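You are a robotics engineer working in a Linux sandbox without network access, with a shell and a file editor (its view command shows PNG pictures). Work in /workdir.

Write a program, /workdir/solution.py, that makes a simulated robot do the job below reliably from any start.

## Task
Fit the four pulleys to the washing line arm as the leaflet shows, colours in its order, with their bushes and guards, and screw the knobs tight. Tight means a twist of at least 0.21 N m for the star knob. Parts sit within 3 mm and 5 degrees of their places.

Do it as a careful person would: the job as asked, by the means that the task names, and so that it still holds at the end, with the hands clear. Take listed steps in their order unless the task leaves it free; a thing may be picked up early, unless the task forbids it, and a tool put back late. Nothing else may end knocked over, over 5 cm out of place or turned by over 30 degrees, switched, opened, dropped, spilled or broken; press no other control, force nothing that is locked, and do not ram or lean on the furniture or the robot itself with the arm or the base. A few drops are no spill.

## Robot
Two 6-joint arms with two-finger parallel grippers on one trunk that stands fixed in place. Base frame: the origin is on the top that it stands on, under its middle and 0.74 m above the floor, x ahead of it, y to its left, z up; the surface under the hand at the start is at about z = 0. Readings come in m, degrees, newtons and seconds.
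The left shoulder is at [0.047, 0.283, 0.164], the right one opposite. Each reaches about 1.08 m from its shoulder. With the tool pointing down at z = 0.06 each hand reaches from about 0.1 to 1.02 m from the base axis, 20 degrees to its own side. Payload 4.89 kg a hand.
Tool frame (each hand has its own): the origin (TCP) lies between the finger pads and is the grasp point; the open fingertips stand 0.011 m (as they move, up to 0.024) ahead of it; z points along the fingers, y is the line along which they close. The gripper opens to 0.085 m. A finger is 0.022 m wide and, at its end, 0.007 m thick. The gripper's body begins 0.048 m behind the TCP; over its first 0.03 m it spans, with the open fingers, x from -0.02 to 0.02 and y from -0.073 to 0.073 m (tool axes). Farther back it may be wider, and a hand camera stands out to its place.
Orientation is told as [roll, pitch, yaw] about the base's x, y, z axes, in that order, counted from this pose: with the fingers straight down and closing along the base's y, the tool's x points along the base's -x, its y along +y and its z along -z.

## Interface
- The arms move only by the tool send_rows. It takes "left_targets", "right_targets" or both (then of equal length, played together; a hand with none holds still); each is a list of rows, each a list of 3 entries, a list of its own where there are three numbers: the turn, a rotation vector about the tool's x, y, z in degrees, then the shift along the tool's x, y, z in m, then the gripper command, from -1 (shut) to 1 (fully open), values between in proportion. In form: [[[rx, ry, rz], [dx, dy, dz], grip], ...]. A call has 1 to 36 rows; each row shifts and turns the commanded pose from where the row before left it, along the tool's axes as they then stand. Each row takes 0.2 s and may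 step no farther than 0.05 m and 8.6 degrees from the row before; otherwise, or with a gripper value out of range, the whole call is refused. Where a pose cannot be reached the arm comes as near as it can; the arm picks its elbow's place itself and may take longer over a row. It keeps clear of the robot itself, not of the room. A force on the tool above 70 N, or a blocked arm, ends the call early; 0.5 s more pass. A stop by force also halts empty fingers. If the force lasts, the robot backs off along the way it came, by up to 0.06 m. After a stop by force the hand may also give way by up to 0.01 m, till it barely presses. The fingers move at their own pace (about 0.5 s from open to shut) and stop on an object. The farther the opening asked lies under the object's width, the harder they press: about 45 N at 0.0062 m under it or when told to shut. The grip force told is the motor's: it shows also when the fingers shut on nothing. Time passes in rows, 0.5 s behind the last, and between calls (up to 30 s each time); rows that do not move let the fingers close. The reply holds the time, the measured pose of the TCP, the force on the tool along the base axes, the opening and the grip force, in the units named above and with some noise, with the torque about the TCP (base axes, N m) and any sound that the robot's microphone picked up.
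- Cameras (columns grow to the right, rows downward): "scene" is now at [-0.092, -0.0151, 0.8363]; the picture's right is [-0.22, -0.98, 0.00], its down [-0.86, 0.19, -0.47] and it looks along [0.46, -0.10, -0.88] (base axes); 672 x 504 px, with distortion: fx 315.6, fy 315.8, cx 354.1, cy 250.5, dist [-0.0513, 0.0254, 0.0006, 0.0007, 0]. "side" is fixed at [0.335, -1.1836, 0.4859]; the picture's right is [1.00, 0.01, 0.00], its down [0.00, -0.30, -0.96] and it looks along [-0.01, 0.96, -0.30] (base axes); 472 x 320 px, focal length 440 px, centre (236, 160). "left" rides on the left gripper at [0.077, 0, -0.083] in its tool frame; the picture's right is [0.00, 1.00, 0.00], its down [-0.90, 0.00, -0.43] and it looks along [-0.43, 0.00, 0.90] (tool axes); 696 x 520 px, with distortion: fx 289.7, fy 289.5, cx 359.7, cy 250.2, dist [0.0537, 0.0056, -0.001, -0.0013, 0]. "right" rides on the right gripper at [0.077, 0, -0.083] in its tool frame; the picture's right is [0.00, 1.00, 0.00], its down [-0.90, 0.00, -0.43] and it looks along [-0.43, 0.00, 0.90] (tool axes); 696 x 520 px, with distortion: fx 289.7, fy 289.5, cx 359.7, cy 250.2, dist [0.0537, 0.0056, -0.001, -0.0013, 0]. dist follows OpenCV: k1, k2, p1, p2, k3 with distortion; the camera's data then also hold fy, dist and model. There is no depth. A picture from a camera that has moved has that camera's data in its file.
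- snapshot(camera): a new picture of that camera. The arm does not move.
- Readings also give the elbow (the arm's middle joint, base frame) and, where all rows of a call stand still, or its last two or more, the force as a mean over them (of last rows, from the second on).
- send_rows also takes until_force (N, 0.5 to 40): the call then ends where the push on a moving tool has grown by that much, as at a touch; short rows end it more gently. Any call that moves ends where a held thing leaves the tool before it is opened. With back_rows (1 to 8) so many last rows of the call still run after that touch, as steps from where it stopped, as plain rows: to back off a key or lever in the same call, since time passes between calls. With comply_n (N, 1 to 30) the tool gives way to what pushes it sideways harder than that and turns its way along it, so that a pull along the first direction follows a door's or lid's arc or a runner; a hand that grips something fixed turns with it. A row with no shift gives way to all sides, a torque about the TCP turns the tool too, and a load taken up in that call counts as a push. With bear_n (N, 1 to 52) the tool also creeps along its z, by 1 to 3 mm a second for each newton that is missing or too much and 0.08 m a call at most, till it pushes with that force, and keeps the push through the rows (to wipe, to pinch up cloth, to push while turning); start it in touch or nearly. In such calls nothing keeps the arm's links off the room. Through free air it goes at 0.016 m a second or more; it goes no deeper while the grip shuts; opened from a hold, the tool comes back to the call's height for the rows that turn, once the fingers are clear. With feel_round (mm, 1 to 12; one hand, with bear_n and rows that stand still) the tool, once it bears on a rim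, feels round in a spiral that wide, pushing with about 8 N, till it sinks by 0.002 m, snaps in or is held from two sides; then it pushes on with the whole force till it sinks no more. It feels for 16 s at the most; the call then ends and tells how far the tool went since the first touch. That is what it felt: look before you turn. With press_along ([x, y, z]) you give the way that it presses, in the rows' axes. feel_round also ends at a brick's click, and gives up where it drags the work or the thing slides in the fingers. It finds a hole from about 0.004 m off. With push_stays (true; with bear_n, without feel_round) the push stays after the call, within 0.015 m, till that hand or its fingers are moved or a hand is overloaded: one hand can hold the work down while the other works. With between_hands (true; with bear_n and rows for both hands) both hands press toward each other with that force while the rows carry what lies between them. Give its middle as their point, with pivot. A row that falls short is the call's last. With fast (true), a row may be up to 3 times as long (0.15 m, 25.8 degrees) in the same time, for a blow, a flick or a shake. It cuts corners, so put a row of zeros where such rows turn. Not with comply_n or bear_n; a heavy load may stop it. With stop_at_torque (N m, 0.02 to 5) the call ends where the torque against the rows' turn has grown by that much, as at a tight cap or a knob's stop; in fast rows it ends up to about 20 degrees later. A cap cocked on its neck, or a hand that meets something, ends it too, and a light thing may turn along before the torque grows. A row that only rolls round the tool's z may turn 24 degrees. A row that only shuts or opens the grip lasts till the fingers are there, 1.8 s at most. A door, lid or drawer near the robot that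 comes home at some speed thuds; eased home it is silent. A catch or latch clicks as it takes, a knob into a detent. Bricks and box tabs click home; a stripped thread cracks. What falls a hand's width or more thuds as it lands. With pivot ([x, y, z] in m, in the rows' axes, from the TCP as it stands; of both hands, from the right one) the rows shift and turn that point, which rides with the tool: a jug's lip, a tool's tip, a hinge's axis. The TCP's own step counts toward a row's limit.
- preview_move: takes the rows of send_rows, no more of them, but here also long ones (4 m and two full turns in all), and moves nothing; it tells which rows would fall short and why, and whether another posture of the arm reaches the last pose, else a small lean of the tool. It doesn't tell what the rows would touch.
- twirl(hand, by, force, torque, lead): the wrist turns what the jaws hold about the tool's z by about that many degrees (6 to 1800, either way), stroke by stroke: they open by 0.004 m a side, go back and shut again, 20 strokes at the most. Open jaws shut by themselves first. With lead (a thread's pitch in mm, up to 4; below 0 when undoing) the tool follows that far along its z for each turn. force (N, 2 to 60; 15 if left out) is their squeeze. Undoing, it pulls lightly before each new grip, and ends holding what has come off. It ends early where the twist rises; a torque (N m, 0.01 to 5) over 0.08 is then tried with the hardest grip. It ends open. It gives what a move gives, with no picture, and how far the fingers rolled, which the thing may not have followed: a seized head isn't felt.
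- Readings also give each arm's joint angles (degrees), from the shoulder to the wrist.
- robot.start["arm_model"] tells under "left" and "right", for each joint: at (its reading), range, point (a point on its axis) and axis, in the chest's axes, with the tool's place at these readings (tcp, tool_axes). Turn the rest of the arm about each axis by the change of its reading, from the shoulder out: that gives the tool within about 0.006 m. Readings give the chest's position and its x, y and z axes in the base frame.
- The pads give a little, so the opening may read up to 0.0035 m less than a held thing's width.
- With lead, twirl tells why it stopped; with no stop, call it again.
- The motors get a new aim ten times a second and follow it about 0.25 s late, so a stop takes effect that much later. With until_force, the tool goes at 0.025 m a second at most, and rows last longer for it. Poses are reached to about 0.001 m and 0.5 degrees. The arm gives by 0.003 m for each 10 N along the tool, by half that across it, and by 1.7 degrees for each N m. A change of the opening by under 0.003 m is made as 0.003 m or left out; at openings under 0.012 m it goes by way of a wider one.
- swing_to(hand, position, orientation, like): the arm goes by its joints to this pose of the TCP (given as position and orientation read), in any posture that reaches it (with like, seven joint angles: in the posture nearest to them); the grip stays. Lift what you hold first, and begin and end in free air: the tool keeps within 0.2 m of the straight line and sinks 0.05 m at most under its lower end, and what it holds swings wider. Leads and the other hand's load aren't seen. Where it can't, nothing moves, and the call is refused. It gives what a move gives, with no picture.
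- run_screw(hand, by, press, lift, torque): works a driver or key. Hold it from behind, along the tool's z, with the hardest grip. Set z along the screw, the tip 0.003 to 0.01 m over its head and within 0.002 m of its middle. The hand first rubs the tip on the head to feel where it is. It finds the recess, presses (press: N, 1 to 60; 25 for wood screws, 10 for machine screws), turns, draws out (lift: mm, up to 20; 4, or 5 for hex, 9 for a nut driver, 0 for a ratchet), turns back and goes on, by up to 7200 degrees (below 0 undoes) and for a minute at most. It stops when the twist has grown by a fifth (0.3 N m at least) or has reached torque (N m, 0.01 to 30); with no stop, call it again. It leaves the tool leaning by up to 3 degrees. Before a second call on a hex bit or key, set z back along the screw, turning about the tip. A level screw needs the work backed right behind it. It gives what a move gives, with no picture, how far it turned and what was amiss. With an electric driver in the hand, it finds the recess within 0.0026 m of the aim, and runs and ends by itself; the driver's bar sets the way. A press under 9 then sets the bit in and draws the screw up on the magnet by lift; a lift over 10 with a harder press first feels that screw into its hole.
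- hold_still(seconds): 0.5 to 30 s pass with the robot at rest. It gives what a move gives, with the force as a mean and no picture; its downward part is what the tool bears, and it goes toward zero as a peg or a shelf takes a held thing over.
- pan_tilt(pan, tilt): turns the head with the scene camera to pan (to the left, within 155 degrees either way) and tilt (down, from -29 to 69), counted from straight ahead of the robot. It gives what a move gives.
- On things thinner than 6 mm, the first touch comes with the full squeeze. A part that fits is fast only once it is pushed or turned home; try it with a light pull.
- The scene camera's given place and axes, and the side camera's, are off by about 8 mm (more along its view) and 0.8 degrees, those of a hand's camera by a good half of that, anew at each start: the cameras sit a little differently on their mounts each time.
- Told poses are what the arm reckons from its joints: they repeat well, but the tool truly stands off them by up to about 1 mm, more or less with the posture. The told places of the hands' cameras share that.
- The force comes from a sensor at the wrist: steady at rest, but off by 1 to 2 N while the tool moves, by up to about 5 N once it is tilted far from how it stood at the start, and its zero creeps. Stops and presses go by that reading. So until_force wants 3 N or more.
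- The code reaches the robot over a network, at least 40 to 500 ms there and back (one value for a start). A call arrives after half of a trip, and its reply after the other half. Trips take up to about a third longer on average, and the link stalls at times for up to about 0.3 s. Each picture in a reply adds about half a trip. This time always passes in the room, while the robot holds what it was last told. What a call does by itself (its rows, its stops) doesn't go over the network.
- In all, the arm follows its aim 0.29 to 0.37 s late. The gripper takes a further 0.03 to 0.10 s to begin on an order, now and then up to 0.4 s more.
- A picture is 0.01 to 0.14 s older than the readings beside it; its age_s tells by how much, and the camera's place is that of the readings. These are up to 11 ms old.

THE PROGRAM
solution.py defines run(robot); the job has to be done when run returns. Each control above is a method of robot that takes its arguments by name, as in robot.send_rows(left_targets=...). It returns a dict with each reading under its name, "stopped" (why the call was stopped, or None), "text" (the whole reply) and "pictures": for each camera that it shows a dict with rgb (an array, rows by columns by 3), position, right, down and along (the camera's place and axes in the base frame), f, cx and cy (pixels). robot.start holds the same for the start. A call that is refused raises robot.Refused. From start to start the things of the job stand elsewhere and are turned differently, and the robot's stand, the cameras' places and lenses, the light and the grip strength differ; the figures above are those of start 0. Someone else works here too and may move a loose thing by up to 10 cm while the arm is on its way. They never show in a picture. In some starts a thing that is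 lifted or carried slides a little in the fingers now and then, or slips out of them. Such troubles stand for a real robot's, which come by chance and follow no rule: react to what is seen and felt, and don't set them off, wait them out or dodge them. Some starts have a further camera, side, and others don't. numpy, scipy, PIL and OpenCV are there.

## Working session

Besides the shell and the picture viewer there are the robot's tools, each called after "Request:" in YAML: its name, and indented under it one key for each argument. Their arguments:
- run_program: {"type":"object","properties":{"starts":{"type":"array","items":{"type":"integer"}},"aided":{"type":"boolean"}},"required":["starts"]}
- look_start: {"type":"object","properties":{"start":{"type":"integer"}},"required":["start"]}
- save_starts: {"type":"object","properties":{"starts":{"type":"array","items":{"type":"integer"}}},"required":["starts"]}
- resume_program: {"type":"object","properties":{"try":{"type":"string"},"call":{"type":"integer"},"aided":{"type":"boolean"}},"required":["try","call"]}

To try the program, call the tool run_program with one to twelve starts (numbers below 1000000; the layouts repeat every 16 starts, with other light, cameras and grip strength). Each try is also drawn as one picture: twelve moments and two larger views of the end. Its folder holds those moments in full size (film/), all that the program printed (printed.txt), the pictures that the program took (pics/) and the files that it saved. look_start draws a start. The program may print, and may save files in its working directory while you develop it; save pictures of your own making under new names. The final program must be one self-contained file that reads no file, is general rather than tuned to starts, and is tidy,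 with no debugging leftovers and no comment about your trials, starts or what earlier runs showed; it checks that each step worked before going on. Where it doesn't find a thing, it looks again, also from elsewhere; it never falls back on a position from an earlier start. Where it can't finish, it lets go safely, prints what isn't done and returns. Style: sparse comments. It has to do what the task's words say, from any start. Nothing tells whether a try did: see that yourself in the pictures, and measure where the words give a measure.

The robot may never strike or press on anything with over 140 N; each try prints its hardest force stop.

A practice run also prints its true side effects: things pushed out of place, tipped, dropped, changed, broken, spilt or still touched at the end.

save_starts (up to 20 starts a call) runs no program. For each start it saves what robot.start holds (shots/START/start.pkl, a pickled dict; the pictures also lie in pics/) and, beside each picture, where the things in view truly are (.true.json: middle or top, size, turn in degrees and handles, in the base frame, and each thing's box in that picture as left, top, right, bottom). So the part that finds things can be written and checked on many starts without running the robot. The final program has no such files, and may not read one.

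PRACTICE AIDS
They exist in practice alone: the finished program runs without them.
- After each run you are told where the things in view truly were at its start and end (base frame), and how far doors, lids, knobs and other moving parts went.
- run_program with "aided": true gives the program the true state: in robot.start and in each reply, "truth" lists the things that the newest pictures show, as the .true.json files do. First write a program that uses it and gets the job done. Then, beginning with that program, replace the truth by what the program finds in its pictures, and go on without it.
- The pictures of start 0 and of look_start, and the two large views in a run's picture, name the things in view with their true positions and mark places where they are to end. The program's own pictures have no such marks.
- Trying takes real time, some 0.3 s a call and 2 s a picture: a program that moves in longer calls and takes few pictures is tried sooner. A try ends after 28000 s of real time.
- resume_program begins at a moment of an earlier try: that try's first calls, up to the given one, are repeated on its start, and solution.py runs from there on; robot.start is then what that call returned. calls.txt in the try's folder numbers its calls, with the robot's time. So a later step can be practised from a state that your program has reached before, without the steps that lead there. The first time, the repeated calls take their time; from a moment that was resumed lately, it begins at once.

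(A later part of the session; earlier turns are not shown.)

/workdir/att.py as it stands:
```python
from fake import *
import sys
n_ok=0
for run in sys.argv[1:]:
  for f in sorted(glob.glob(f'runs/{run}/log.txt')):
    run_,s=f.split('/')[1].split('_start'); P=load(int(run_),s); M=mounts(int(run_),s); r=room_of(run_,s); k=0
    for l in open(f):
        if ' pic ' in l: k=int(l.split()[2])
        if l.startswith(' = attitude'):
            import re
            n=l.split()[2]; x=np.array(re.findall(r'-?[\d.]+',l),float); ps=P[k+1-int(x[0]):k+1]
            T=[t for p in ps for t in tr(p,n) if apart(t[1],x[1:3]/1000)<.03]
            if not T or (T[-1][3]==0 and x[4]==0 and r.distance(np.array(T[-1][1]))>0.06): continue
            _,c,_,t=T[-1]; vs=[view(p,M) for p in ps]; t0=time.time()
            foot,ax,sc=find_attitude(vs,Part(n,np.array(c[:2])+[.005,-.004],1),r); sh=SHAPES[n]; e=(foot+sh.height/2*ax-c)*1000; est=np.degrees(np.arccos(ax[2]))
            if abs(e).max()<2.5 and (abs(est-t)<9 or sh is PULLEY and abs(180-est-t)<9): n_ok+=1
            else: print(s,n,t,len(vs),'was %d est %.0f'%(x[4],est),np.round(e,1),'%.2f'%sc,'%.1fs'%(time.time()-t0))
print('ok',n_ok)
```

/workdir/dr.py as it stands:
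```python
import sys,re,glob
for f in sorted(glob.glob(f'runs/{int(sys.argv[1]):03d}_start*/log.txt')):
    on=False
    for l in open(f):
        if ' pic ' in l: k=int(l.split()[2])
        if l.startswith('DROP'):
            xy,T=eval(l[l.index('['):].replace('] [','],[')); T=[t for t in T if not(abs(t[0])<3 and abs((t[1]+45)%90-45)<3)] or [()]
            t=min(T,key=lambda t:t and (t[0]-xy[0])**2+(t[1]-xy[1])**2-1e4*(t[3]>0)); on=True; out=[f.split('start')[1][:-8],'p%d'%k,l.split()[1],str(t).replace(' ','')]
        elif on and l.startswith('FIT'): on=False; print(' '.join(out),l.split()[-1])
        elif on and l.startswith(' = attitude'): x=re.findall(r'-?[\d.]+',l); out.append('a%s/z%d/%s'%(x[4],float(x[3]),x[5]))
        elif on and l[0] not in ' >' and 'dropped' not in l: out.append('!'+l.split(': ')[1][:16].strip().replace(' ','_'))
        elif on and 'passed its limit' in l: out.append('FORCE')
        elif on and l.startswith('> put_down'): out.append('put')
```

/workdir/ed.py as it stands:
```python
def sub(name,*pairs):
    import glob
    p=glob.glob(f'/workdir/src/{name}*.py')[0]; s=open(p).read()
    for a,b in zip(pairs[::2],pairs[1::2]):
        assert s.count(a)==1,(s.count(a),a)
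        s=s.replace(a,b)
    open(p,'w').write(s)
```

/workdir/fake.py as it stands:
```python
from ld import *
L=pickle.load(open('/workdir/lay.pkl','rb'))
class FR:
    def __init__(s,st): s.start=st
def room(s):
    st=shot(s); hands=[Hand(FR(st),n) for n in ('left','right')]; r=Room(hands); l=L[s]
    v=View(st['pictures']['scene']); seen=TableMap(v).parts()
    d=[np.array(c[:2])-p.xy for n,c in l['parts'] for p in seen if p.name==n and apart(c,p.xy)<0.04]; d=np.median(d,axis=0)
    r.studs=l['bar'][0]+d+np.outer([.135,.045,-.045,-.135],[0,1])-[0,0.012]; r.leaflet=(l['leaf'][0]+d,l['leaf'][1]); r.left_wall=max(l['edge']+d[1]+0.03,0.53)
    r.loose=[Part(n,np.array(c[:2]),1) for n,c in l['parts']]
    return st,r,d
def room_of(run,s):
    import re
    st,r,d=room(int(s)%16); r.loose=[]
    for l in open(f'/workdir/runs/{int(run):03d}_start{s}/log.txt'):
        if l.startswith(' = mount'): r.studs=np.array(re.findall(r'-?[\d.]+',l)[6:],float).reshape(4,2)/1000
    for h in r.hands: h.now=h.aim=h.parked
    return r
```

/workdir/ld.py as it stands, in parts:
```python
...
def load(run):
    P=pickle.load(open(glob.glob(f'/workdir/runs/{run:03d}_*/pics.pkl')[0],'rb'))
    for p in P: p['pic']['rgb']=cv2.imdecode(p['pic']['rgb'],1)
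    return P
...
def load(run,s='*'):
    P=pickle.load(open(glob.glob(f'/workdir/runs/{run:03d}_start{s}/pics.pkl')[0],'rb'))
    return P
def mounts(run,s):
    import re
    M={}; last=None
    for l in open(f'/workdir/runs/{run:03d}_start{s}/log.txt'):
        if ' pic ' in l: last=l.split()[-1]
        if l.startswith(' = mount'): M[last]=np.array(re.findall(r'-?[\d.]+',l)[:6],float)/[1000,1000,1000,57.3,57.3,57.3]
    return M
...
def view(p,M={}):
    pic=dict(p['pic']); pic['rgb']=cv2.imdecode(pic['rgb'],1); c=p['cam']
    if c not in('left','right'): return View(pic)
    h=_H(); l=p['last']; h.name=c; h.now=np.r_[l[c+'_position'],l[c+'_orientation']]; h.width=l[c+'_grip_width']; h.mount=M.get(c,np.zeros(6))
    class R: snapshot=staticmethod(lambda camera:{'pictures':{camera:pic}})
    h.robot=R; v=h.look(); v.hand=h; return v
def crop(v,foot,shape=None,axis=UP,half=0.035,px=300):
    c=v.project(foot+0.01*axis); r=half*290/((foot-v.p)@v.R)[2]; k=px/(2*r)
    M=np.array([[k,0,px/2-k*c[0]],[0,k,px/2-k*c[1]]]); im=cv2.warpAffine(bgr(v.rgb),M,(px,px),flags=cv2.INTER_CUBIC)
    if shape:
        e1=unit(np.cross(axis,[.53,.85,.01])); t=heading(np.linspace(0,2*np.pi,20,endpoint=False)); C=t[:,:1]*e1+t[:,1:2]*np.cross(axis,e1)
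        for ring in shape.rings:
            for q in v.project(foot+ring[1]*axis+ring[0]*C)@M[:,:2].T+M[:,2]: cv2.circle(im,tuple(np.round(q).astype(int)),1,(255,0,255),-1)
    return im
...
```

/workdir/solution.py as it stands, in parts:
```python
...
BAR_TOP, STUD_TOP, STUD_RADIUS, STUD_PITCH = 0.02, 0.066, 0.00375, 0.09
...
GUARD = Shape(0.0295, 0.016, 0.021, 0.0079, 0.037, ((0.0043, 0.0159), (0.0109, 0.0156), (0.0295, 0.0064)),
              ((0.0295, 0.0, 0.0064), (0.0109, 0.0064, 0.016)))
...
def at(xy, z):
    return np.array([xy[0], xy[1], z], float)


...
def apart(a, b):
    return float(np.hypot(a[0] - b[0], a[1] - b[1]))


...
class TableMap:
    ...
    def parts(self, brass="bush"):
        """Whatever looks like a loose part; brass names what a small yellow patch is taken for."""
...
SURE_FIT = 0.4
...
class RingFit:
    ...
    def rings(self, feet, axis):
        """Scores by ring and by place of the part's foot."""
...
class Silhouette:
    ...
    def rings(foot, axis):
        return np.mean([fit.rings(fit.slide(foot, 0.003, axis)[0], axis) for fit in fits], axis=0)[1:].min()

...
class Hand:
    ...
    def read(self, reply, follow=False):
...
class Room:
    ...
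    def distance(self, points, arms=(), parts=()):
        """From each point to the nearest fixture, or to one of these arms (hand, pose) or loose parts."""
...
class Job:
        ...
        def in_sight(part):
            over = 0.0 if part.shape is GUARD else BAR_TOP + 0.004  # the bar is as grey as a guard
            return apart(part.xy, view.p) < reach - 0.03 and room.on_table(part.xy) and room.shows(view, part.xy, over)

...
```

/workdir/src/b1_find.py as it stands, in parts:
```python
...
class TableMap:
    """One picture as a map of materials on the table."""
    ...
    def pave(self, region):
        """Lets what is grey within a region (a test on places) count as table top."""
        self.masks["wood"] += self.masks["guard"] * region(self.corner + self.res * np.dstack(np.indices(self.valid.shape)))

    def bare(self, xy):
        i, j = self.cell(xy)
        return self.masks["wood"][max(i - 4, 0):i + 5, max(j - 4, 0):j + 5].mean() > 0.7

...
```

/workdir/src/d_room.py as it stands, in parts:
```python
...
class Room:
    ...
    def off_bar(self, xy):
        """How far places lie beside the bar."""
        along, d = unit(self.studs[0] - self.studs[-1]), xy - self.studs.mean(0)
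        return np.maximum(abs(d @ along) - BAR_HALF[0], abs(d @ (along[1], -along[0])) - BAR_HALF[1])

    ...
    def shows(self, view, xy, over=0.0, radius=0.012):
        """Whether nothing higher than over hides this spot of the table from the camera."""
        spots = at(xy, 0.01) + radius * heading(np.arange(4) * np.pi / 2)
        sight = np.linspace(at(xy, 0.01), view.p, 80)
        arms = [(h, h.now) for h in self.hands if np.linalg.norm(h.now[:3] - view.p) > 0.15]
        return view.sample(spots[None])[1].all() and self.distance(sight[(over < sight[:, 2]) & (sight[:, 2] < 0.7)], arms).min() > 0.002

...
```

View /workdir/v/a.png

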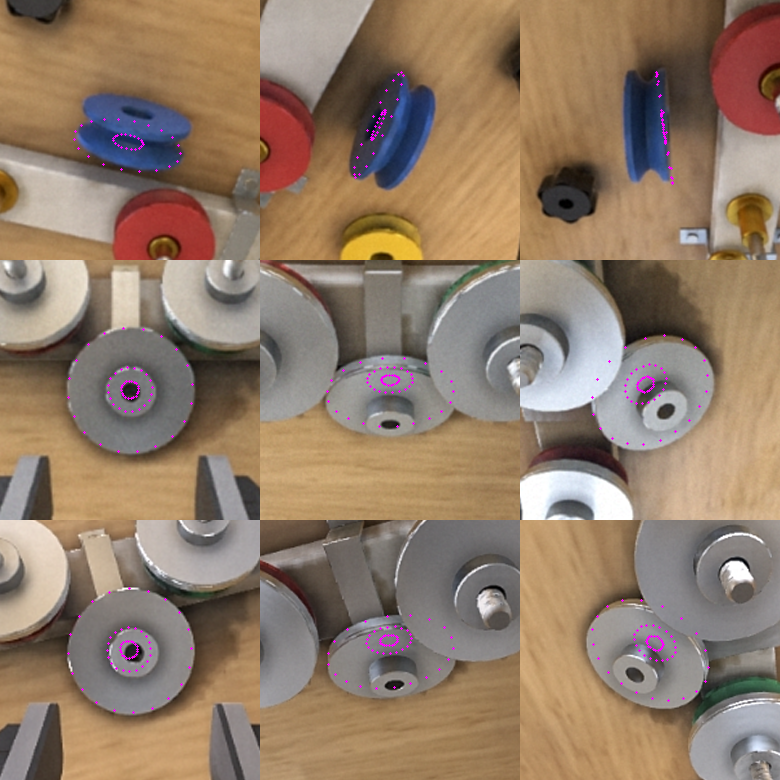

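```bash
cd /workdir && python3 - <<'E'
from ed import sub
sub('e_','''        seen = [part for part in table.parts(brass) if in_sight(part) and all(apart(part.xy, stud) > 0.022 for stud in room.studs)]
''','''        seen = [part for part in table.parts(brass) if in_sight(part) and room.distance(at(part.xy, BAR_TOP + 0.01)) > 0.008]
''','''        if score < 0.3:
''','''        if score < (0.3 if part.name in ("guard", "knob") else 0.15):  # shade and glare look grey
''')
sub('b2','''    if shape is GUARD and axis[2] > 0.5 and rings(foot, axis) < 0.5 * SURE_FIT:  # the same outline, but no boss on top
        return foot + shape.drums[0][2] * axis, -axis, score
''','''    if shape is GUARD and abs(axis[2]) > 0.5:  # its outline is much the same either way up, but the boss tells
        turned = foot + shape.drums[0][2] * axis, -axis
        if rings(foot, axis) < 0.5 * SURE_FIT if axis[2] > 0 else rings(*turned) > SURE_FIT:
            foot, axis = turned
''')
E
d=runs/018_start99; n=$(grep -n "knob for stud 3: it didn't come" $d/log.txt | cut -d: -f1); sed -n "$((n-3)),$((n+2))p" $d/log.txt | cut -c1-220; OMP_NUM_THREADS=1 timeout 550 python3 att.py '010*' '011*' | tail -5 | cut -c1-200; cat src/*.py exp7.py dev.py > solution.py && python3 -c "import solution"
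```

```text
  #1065 2398s send_ r {'until_force': 6} [169.4, -357.7, 28.2] [0.4, 55.2, 31.8] F [2.0, 4.6, -1.4] Mz 0.37 w48.4 0.1 
  #1066 2399s send_ r  [169.5, -357.6, 28.4] [0.3, 55.1, 31.7] F [2.1, 4.5, -1.5] Mz 0.35 w31.6 40.5 
  #1067 2400s send_ r  [168.9, -357.7, 37.6] [0.3, 55.1, 31.7] F [1.6, 4.1, -1.6] Mz 0.3 w31.6 41.2 
knob for stud 3: it didn't come up with the hand
> recover (2)
  #1068 2401s send_ r  [168.9, -357.7, 37.5] [0.3, 55.1, 31.7] F [1.8, 4.2, -1.7] Mz 0.31 w31.6 40.4 
1 knob 0 3 was 7 est 0 [ 0.2 -2.8 -0.5] 0.81 3.2s
2 guard 180 3 was 176 est 165 [ 0.8  0.4 -0.9] 0.77 3.5s
ok 81
```

```bash
cd /workdir && cat src/*.py exp7.py dev.py | cmp - solution.py && ls runs | tail -1
```

```text
018_start99
```

Request:
run_program:
  starts: [91,92,94,95,98]
  aided: true

```text
start 91: the program ran to its end; ended at 2121 s after 1346 calls; force stops 0; side effects: none; picture: runs/019_start91/film.png
truly, at the start (base frame, m): brass bush middle [0.423, -0.164, 0.011], turned 133.0 degrees; green pulley middle [0.106, 0.136, 0.009], turned -81.0 degrees; line guard middle [0.45, -0.236, 0.008], turned 98.0 degrees; brass bush middle [0.352, 0.265, 0.011], turned 27.0 degrees; red pulley middle [0.24, 0.193, 0.009], turned -130.0 degrees; line guard middle [0.136, -0.275, 0.008], turned 135.0 degrees; brass bush middle [0.222, -0.097, 0.011], turned 90.0 degrees; blue pulley middle [0.445, 0.019, 0.009], turned 10.0 degrees; line guard middle [0.248, -0.622, 0.008], turned -93.0 degrees; brass bush middle [0.128, 0.066, 0.011], turned 100.0 degrees; yellow pulley middle [0.203, -0.025, 0.009], turned 0.0 degrees; line guard middle [0.368, -0.521, 0.008], turned 180.0 degrees; star knob middle [0.203, -0.176, 0.01], turned 151.0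 degrees; star knob middle [0.466, -0.063, 0.01], turned 138.0 degrees; star knob middle [0.376, -0.236, 0.01], turned -132.0 degrees; star knob middle [0.503, -0.322, 0.01], turned 151.0 degrees
truly, at the end (base frame, m): brass bush middle [0.305, 0.0, 0.031], turned 160.0 degrees; green pulley middle [0.305, 0.0, 0.031], turned 113.0 degrees; line guard middle [0.305, 0.001, 0.045], turned 83.0 degrees; brass bush middle [0.305, -0.18, 0.031], turned 57.0 degrees; line guard middle [0.315, -0.042, 0.052], turned -151.0 degrees; brass bush middle [0.305, -0.09, 0.031], turned 61.0 degrees; blue pulley middle [0.305, -0.18, 0.031], turned 10.0 degrees; line guard middle [0.306, -0.18, 0.045], turned -47.0 degrees; brass bush middle [0.305, -0.27, 0.031], turned -21.0 degrees; yellow pulley middle [0.306, -0.27, 0.032], turned 65.0 degrees; line guard middle [0.305, -0.09, 0.045], turned -136.0 degrees; star knob middle [0.305, -0.18, 0.062], turned 154.0 degrees; star knob middle [0.305, -0.09, 0.062], turned 108.0 degrees; star knob middle [0.305, 0.0, 0.062], turned 43.0 degrees; star knob middle [0.294, -0.13, 0.034], turned -172.0 degrees
end 2121s
z [31, 31, 45, 31, 31, 52, 31, 31, 45, 31, 32, 45, 62, 62, 62, 34] tilts [180, 53]
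 10, 0), (-11, -130, 3
knob for stud 3: dropped
FIT knob 2 True
Not done: guard on stud 4, tight knob on stud 4
real 2049 cpu 128

start 92: the program ran to its end; ended at 2585 s after 1387 calls; force stops 0; side effects: none; picture: runs/019_start92/film.png
truly, at the start (base frame, m): brass bush middle [0.385, 0.133, 0.011], turned -73.0 degrees; green pulley middle [0.339, 0.502, 0.009], turned 171.0 degrees; line guard middle [0.359, -0.233, 0.008], turned -124.0 degrees; brass bush middle [0.443, 0.419, 0.011], turned -13.0 degrees; red pulley middle [0.204, 0.304, 0.009], turned -2.0 degrees; line guard middle [0.098, -0.276, 0.008], turned 66.0 degrees; brass bush middle [0.487, 0.108, 0.011], turned 37.0 degrees; blue pulley middle [0.432, 0.302, 0.009], turned -90.0 degrees; line guard middle [0.107, -0.104, 0.008], turned -123.0 degrees; brass bush middle [0.434, 0.126, 0.011], turned -178.0 degrees; yellow pulley middle [0.32, 0.398, 0.009], turned 82.0 degrees; line guard middle [0.157, 0.042, 0.008], turned -104.0 degrees; star knob middle [0.464, -0.17, 0.01], turned -53.0 degrees; star knob middle [0.26, -0.272, 0.01], turned 7.0 degrees; star knob middle [0.203, 0.141, 0.01], turned 6.0 degrees; star knob middle [0.254, -0.035, 0.01], turned -154.0 degrees
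truly, at the end (base frame, m): brass bush middle [0.305, 0.2, 0.031], turned -105.0 degrees; green pulley middle [0.306, 0.2, 0.031], turned 77.0 degrees; line guard middle [0.305, 0.02, 0.045], turned -110.0 degrees; brass bush middle [0.305, -0.07, 0.031], turned -134.0 degrees; red pulley middle [0.304, 0.11, 0.031], turned 14.0 degrees; line guard middle [0.345, 0.028, 0.029], turned -116.0 degrees; brass bush middle [0.305, 0.02, 0.031], turned 37.0 degrees; blue pulley middle [0.305, 0.02, 0.031], turned -90.0 degrees; line guard middle [0.305, 0.11, 0.045], turned -150.0 degrees; brass bush middle [0.305, 0.11, 0.031], turned 168.0 degrees; yellow pulley middle [0.305, -0.07, 0.032], turned 134.0 degrees; line guard middle [0.305, 0.2, 0.045], turned -31.0 degrees; star knob middle [0.305, 0.11, 0.062], turned -73.0 degrees; star knob middle [0.311, 0.16, 0.034], turned 18.0 degrees; star knob middle [0.305, 0.2, 0.062], turned 51.0 degrees; star knob middle [0.305, 0.02, 0.062], turned 6.0 degrees
end 2584s
z [31, 31, 45, 31, 31, 29, 31, 31, 45, 31, 32, 45, 62, 34, 62, 62] tilts [180, 60, 50]
, 0), (1, -89, 62, 0),
knob for stud 3: dropped
FIT knob 2 True
Not done: guard on stud 4, tight knob on stud 4
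real 2340 cpu 124

start 94: the program ran to its end; ended at 1645 s after 746 calls; force stops 0; side effects: none; picture: runs/019_start94/film.png
truly, at the start (base frame, m): brass bush middle [0.431, 0.097, 0.011], turned 138.0 degrees; green pulley middle [0.164, 0.026, 0.009], turned -19.0 degrees; line guard middle [0.391, -0.215, 0.008], turned 82.0 degrees; brass bush middle [0.402, -0.073, 0.011], turned -2.0 degrees; red pulley middle [0.376, 0.287, 0.009], turned -65.0 degrees; line guard middle [0.174, -0.237, 0.008], turned 14.0 degrees; brass bush middle [0.44, 0.242, 0.011], turned -90.0 degrees; blue pulley middle [0.323, 0.451, 0.009], turned -35.0 degrees; line guard middle [0.405, -0.004, 0.008], turned -120.0 degrees; brass bush middle [0.496, 0.014, 0.011], turned 25.0 degrees; yellow pulley middle [0.088, 0.157, 0.009], turned -166.0 degrees; line guard middle [0.178, -0.338, 0.008], turned -48.0 degrees; star knob middle [0.499, -0.041, 0.01], turned 60.0 degrees; star knob middle [0.243, -0.061, 0.01], turned -61.0 degrees; star knob middle [0.235, 0.095, 0.01], turned 158.0 degrees; star knob middle [0.365, -0.384, 0.01], turned 64.0 degrees
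truly, at the end (base frame, m): brass bush middle [0.305, 0.101, 0.031], turned 169.0 degrees; green pulley middle [0.305, 0.101, 0.031], turned 55.0 degrees; line guard middle [0.305, 0.01, 0.045], turned 81.0 degrees; brass bush middle [0.305, 0.01, 0.031], turned -35.0 degrees; red pulley middle [0.305, 0.009, 0.031], turned -65.0 degrees; line guard middle [0.305, -0.08, 0.045], turned -178.0 degrees; brass bush middle [0.305, -0.17, 0.031], turned 0.0 degrees; blue pulley middle [0.305, -0.081, 0.031], turned -29.0 degrees; line guard middle [0.305, 0.101, 0.045], turned -93.0 degrees; brass bush middle [0.305, -0.08, 0.031], turned 84.0 degrees; yellow pulley middle [0.305, -0.17, 0.031], turned -58.0 degrees; line guard middle [0.305, -0.17, 0.045], turned -106.0 degrees; star knob middle [0.305, 0.01, 0.062], turned 79.0 degrees; star knob middle [0.305, 0.1, 0.062], turned 111.0 degrees; star knob middle [0.305, -0.08, 0.062], turned 113.0 degrees; star knob middle [0.305, -0.17, 0.062], turned 169.0 degrees
end 1644s
z [31, 31, 45, 31, 31, 45, 31, 31, 45, 31, 31, 45, 62, 62, 62, 62] tilts []
(-1, -89, 62, 0)
knob for stud 4: dropped
FIT knob 3 True
All four pulleys are fitted and their knobs are tight.
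real 1759 cpu 87

start 95: the program ran to its end; ended at 2258 s after 1421 calls; force stops 0; side effects: none; picture: runs/019_start95/film.png
truly, at the start (base frame, m): brass bush middle [0.353, 0.381, 0.011], turned -115.0 degrees; green pulley middle [0.159, 0.087, 0.009], turned -91.0 degrees; line guard middle [0.318, -0.38, 0.008], turned -24.0 degrees; brass bush middle [0.295, 0.003, 0.011], turned -90.0 degrees; red pulley middle [0.247, 0.322, 0.009], turned -25.0 degrees; line guard middle [0.111, -0.157, 0.008], turned 104.0 degrees; brass bush middle [0.421, 0.112, 0.011], turned -71.0 degrees; blue pulley middle [0.132, 0.261, 0.009], turned -126.0 degrees; line guard middle [0.206, -0.453, 0.008], turned -86.0 degrees; brass bush middle [0.476, -0.206, 0.011], turned 7.0 degrees; yellow pulley middle [0.402, 0.295, 0.009], turned 158.0 degrees; line guard middle [0.374, -0.249, 0.008], turned -38.0 degrees; star knob middle [0.137, 0.008, 0.01], turned -50.0 degrees; star knob middle [0.321, 0.121, 0.01], turned -47.0 degrees; star knob middle [0.185, -0.273, 0.01], turned -24.0 degrees; star knob middle [0.358, -0.112, 0.01], turned -16.0 degrees
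truly, at the end (base frame, m): brass bush middle [0.255, -0.12, 0.031], turned -180.0 degrees; green pulley middle [0.255, 0.15, 0.031], turned -48.0 degrees; line guard middle [0.255, 0.06, 0.045], turned 21.0 degrees; brass bush middle [0.255, -0.03, 0.031], turned 90.0 degrees; red pulley middle [0.254, 0.06, 0.031], turned 50.0 degrees; line guard middle [0.255, -0.03, 0.045], turned 106.0 degrees; brass bush middle [0.255, 0.15, 0.031], turned -100.0 degrees; blue pulley middle [0.255, -0.031, 0.031], turned -146.0 degrees; line guard middle [0.262, 0.107, 0.052], turned -146.0 degrees; brass bush middle [0.255, 0.06, 0.031], turned -26.0 degrees; yellow pulley middle [0.255, -0.12, 0.032], turned -82.0 degrees; line guard middle [0.255, 0.15, 0.045], turned -37.0 degrees; star knob middle [0.257, 0.104, 0.069], turned 71.0 degrees; star knob middle [0.255, 0.06, 0.062], turned 99.0 degrees; star knob middle [0.255, -0.03, 0.062], turned -69.0 degrees; star knob middle [0.255, 0.15, 0.062], turned 48.0 degrees
end 2258s
z [31, 31, 45, 31, 31, 45, 31, 31, 52, 31, 32, 45, 69, 62, 62, 62] tilts []
, 0), (1, -91, 62, 0),
knob for stud 3: dropped
FIT knob 2 True
Not done: guard on stud 4, tight knob on stud 4
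real 2258 cpu 145

start 98: the program ran to its end; ended at 1363 s after 695 calls; force stops 0; side effects: none; picture: runs/019_start98/film.png
truly, at the start (base frame, m): brass bush middle [0.308, 0.175, 0.011], turned -173.0 degrees; green pulley middle [0.084, 0.149, 0.009], turned -54.0 degrees; line guard middle [0.22, -0.263, 0.008], turned -61.0 degrees; brass bush middle [0.407, -0.062, 0.011], turned 83.0 degrees; red pulley middle [0.145, 0.025, 0.009], turned -148.0 degrees; line guard middle [0.448, -0.293, 0.008], turned 173.0 degrees; brass bush middle [0.39, 0.174, 0.011], turned 37.0 degrees; blue pulley middle [0.274, 0.487, 0.009], turned -79.0 degrees; line guard middle [0.322, -0.248, 0.008], turned -68.0 degrees; brass bush middle [0.071, -0.067, 0.011], turned 96.0 degrees; yellow pulley middle [0.423, 0.25, 0.009], turned 21.0 degrees; line guard middle [0.403, -0.413, 0.008], turned -58.0 degrees; star knob middle [0.155, -0.055, 0.01], turned -122.0 degrees; star knob middle [0.411, -0.209, 0.01], turned 64.0 degrees; star knob middle [0.107, -0.128, 0.01], turned 134.0 degrees; star knob middle [0.323, -0.172, 0.01], turned 24.0 degrees
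truly, at the end (base frame, m): brass bush middle [0.255, -0.03, 0.031], turned 143.0 degrees; green pulley middle [0.256, 0.151, 0.031], turned 146.0 degrees; line guard middle [0.255, -0.12, 0.045], turned -72.0 degrees; brass bush middle [0.255, 0.06, 0.031], turned 80.0 degrees; red pulley middle [0.255, 0.059, 0.031], turned 77.0 degrees; line guard middle [0.255, 0.06, 0.045], turned -155.0 degrees; brass bush middle [0.255, 0.15, 0.031], turned 67.0 degrees; blue pulley middle [0.256, -0.029, 0.031], turned -134.0 degrees; line guard middle [0.255, 0.15, 0.045], turned -83.0 degrees; brass bush middle [0.255, -0.12, 0.031], turned -64.0 degrees; yellow pulley middle [0.255, -0.12, 0.032], turned -137.0 degrees; line guard middle [0.255, -0.03, 0.045], turned -29.0 degrees; star knob middle [0.255, 0.06, 0.062], turned 94.0 degrees; star knob middle [0.291, -0.096, 0.01], turned -53.0 degrees; star knob middle [0.255, 0.15, 0.062], turned 45.0 degrees; star knob middle [0.255, -0.03, 0.062], turned -135.0 degrees
end 1363s
z [31, 31, 45, 31, 31, 45, 31, 31, 45, 31, 32, 45, 62, 10, 62, 62] tilts [180]
nd can take
knob for stud 4: none was found that a hand can take
FIT knob 3 False
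Not done: tight knob on stud 4
real 1473 cpu 91
```

```bash
cd /workdir; mkdir -p bak/v7; cp src/*.py bak/v7; python3 dr.py 19 | sed 's/!none_was_found_t/!none/g; s/!it_isn.t_/!/g; s/!what_was_taken_f/!diff/g; s/!the_fingers_/!f_/g; s/!it_didn.t_/!/g' | cut -c1-230
```

```text
91 p38 bush (-7,-226,33,0) a0/z21/0.56 True
91 p61 yellow (-48,-114,26,90) a93/z27/0.56 put a0/z0/1.06 True
91 p90 guard (9,-42,52,0) !none !none !none !none !none !none False
91 p299 knob (-11,-130,34,53) a0/z0/0.76 True
92 p30 bush (19,-38,32,7) a0/z20/0.66 !under_t a0/z21/0.70 True
92 p68 yellow () a91/z26/0.50 put a0/z0/1.07 True
92 p97 guard (41,-171,29,61) !where_i !none !none !none !none !none False
92 p305 knob (7,-39,34,50) a0/z0/0.83 True
94 p30 bush (63,-258,10,107) a109/z14/0.78 put a0/z0/0.94 True
94 p61 yellow (33,-131,20,30) a0/z0/0.84 put a0/z0/1.07 True
94 p95 guard (44,-40,19,22) a0/z0/0.68 !f_met a20/z13/0.74 put a0/z0/0.83 True
94 p127 knob (7,-228,35,47) a12/z22/0.60 put a0/z0/0.77 True
95 p30 bush (61,-242,10,107) a107/z12/0.82 put a108/z13/0.83 put a0/z0/0.94 True
95 p64 yellow (-3,-134,49,0) a0/z40/0.73 True
95 p90 guard (6,-43,52,0) !where_i !where_i !where_i !the_arm_stopped !where_i !where_i False
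95 p295 knob (3,-47,69,0) a0/z0/0.65 put a0/z0/0.83 True
98 p36 bush (20,-45,33,0) a0/z21/0.72 True
98 p63 yellow (-39,-188,26,90) a92/z26/0.48 put a0/z0/1.07 True
98 p90 guard (-43,-42,19,22) !where_i a106/z29/0.08 !diff a24/z11/0.63 put a0/z0/0.86 True
98 p124 knob (36,-245,10,0) a0/z0/0.53 !f_met !where_i !none !none !none !none !none False
```

```bash
cd /workdir && d=runs/019_start98; n=$(grep -n "knob for stud 4: the fingers met" $d/log.txt | cut -d: -f1); sed -n "$((n-6)),$((n+14))p" $d/log.txt | cut -c1-170; cat > t.py <<'E'
from fake import *
s='98'; P=load(19,s); M=mounts(19,s); r=room_of(19,s); rooms=pickle.load(open(f'runs/019_start{s}/rooms.pkl','rb'))
r.studs,r.leaflet,r.left_wall,r.stacks,loose=pickle.loads(rooms[-1][1]); true=r.studs[0]+(.036,-.245); ims=[]
for i in range(125,133):
    if P[i]['cam']=='scene': continue
    v=view(P[i],M); t=TableMap(v,corner=true-.15,size=(.3,.3)); t.pave(lambda xy:r.off_bar(xy)<.015)
    print(i,np.round((v.p-at(true,0))*1000),[(p.name,round(p.score,2),np.round((p.xy-true)*1000).tolist(),bool(r.shows(v,p.xy,.024))) for p in t.parts() if apart(p.xy,true)<.045],t.bare(true))
    ims.append(crop(v,at(true,0),half=0.06,px=200))
cv2.imwrite('v/a.png',np.hstack(ims[:7]))
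E
python3 t.py
```

```text
 = attitude knob 3 [290.9 -96.0 0.0] tilt 0 score 0.53
 = examine knob(291,-96)
 = choose (knob(291,-96), [301.4 -93.2 29.4 0.0 45.0 15.0])
  #484 1330s send_ r  [301.4, -92.8, 55.6] [0.2, 45.0, 15.5] F [-0.8, 2.0, -1.7] Mz 0.23 w47.9 0.0 
  #485 pic 129 right
  #486 1333s send_ r {'until_force': 6} [301.1, -94.1, 33.1] [0.2, 45.0, 15.5] F [1.1, 2.1, -1.2] Mz 0.19 w47.9 0.1 {'stopped': 'row 7: touch'}
knob for stud 4: the fingers met something beside it
> recover (3)
  #487 1335s send_ r  [353.7, -79.5, 112.7] [0.2, 44.9, 15.5] F [-1.6, 1.0, -2.0] Mz 0.13 w47.9 0.0 
  #488 1338s send_ r  [353.8, -79.5, 199.8] [0.2, 45.0, 15.5] F [-1.6, 1.5, -2.4] Mz 0.18 w85.3 0.1 
  #489 pic 130 right
 = choose (knob(280,102|0.41 z20 tilt 0), [280.1 102.0 48.4 0.0 0.0 90.0])
  #490 1343s send_ r  [279.4, 102.0, 154.8] [-0.1, 0.0, 90.4] F [0.8, 1.2, -0.7] Mz 0.02 w47.9 0.1 
  #491 pic 131 right
knob for stud 4: it isn't where it was seen
> recover (3)
  #492 1346s send_ r  [279.1, 102.0, 199.9] [-0.1, 0.0, 90.3] F [1.0, 1.4, 0.6] Mz 0.0 w85.3 0.0 
  #493 pic 132 right
knob for stud 4: none was found that a hand can take
> recover (3)
  #494 1348s send_ r  [279.1, 102.0, 199.9] [-0.1, 0.0, 90.3] F [1.2, 1.3, 0.7] Mz 0.0 w85.3 0.0 
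125 [-14. -58. 278.] [('knob', 0.83, [0.0, 2.0], True)] False
126 [ 67.  22. 220.] [('knob', 0.82, [-6.0, -2.0], True)] False
127 [-102.   25.  183.] [('knob', 0.71, [4.0, 0.0], True), ('guard', 0.71, [-20.0, -38.0], False)] False
128 [  -5. -104.  182.] [('knob', 0.78, [4.0, 0.0], True), ('guard', 0.67, [-44.0, -4.0], False)] False
129 [ 13.   4. 164.] [('knob', 0.64, [-4.0, -4.0], True)] False
130 [ 65.  17. 308.] [('knob', 0.87, [-6.0, -2.0], True)] False
131 [-12. 123. 233.] [] False
132 [-12. 123. 278.] [] False
```

View /workdir/v/a.png

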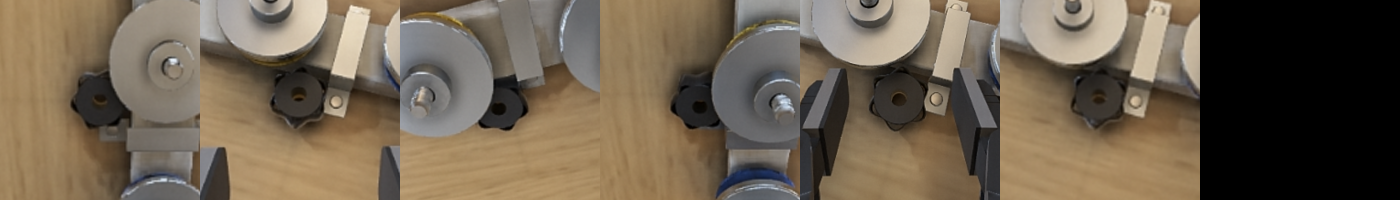

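```bash
cd /workdir && python3 - <<'E'
from ed import sub
sub('e_','''        fitted = sum(room.stacks, [])
''','''        def possible(part):
            return room.distance(at(part.xy, 0.01 + BAR_TOP * (part.name in self.fallen))) > 0.008

        fitted = sum(room.stacks, [])
''','''if in_sight(part) and room.distance(at(part.xy, BAR_TOP + 0.01)) > 0.008]''','''if in_sight(part) and possible(part)]''')
E
cat src/*.py > solution.py; mkdir -p bak/v8; cp src/*.py bak/v8
python3 - <<'E'
import ast,re,collections
s=open('solution.py').read(); t=ast.parse(s)
words=collections.Counter(re.findall(r'[A-Za-z_]\w*',s))
names=set()
for n in ast.walk(t):
    if isinstance(n,(ast.FunctionDef,ast.ClassDef)): names.add(n.name)
    if isinstance(n,ast.Name) and isinstance(n.ctx,ast.Store): names.add(n.id)
    if isinstance(n,ast.Attribute) and isinstance(n.ctx,ast.Store): names.add(n.attr)
    if isinstance(n,ast.alias): names.add(n.asname or n.name)
print('once:',[n for n in names if words[n]<2])
for f in ast.walk(t):
    if isinstance(f,ast.FunctionDef):
        st={n.id for n in ast.walk(f) if isinstance(n,ast.Name) and isinstance(n.ctx,ast.Store)}|{a.arg for a in f.args.args}
        ld={n.id for n in ast.walk(f) if isinstance(n,ast.Name) and isinstance(n.ctx,ast.Load)}
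        if st-ld-{'_','self'}: print(f.name,'unused',st-ld-{'_','self'})
import builtins
known=names|set(dir(builtins))|{a.arg for n in ast.walk(t) if isinstance(n,ast.arguments) for a in n.args+[x for x in (n.vararg,n.kwarg) if x]}
print('undefined',{n.id for n in ast.walk(t) if isinstance(n,ast.Name)}-known)
print(len(s.splitlines()),max(map(len,s.splitlines())))
E
grep -n "open(\|pickle\|truth\|print(" solution.py | cut -c1-140; grep -n "  # " solution.py | sed 's/.*  # /# /'
```

```text
once: ['run']
stud_map unused {'side'}
undefined {'why'}
1470 141
1436:                print(f"{LABELS.get(name, name)} for stud {stud + 1}: {why}")
1458:                print(f"While standing back: {why}")
1466:        print(f"Can't go on: {why}")
1470:    print("Not done: " + ", ".join(missing) if missing else "All four pulleys are fitted and their knobs are tight.")
# width between the pads
# height of the fingertips over the part's foot
# height of its foot once it is on the stud
# round edges seen from above: (radius, height)
# its body, the widest piece first: (radius, lower end, upper end)
# bridges the glint on the brass
# drops the arrows
# a knob's collar is brass
# its outline is much the same either way up, but the boss tells
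# metres a row
# tool x, y, z and radius
# the same, counted from the inner edge of a fingertip
# the shoulder sits on its base
# any hold will do to get it out of a corner
# ---- getting about
# ---- looking
# the bar is as grey as a guard
# it lies on the bar or against it
# shade and glare look grey
# ---- taking and leaving
# ---- fitting
# its rim is measured better on the table
```

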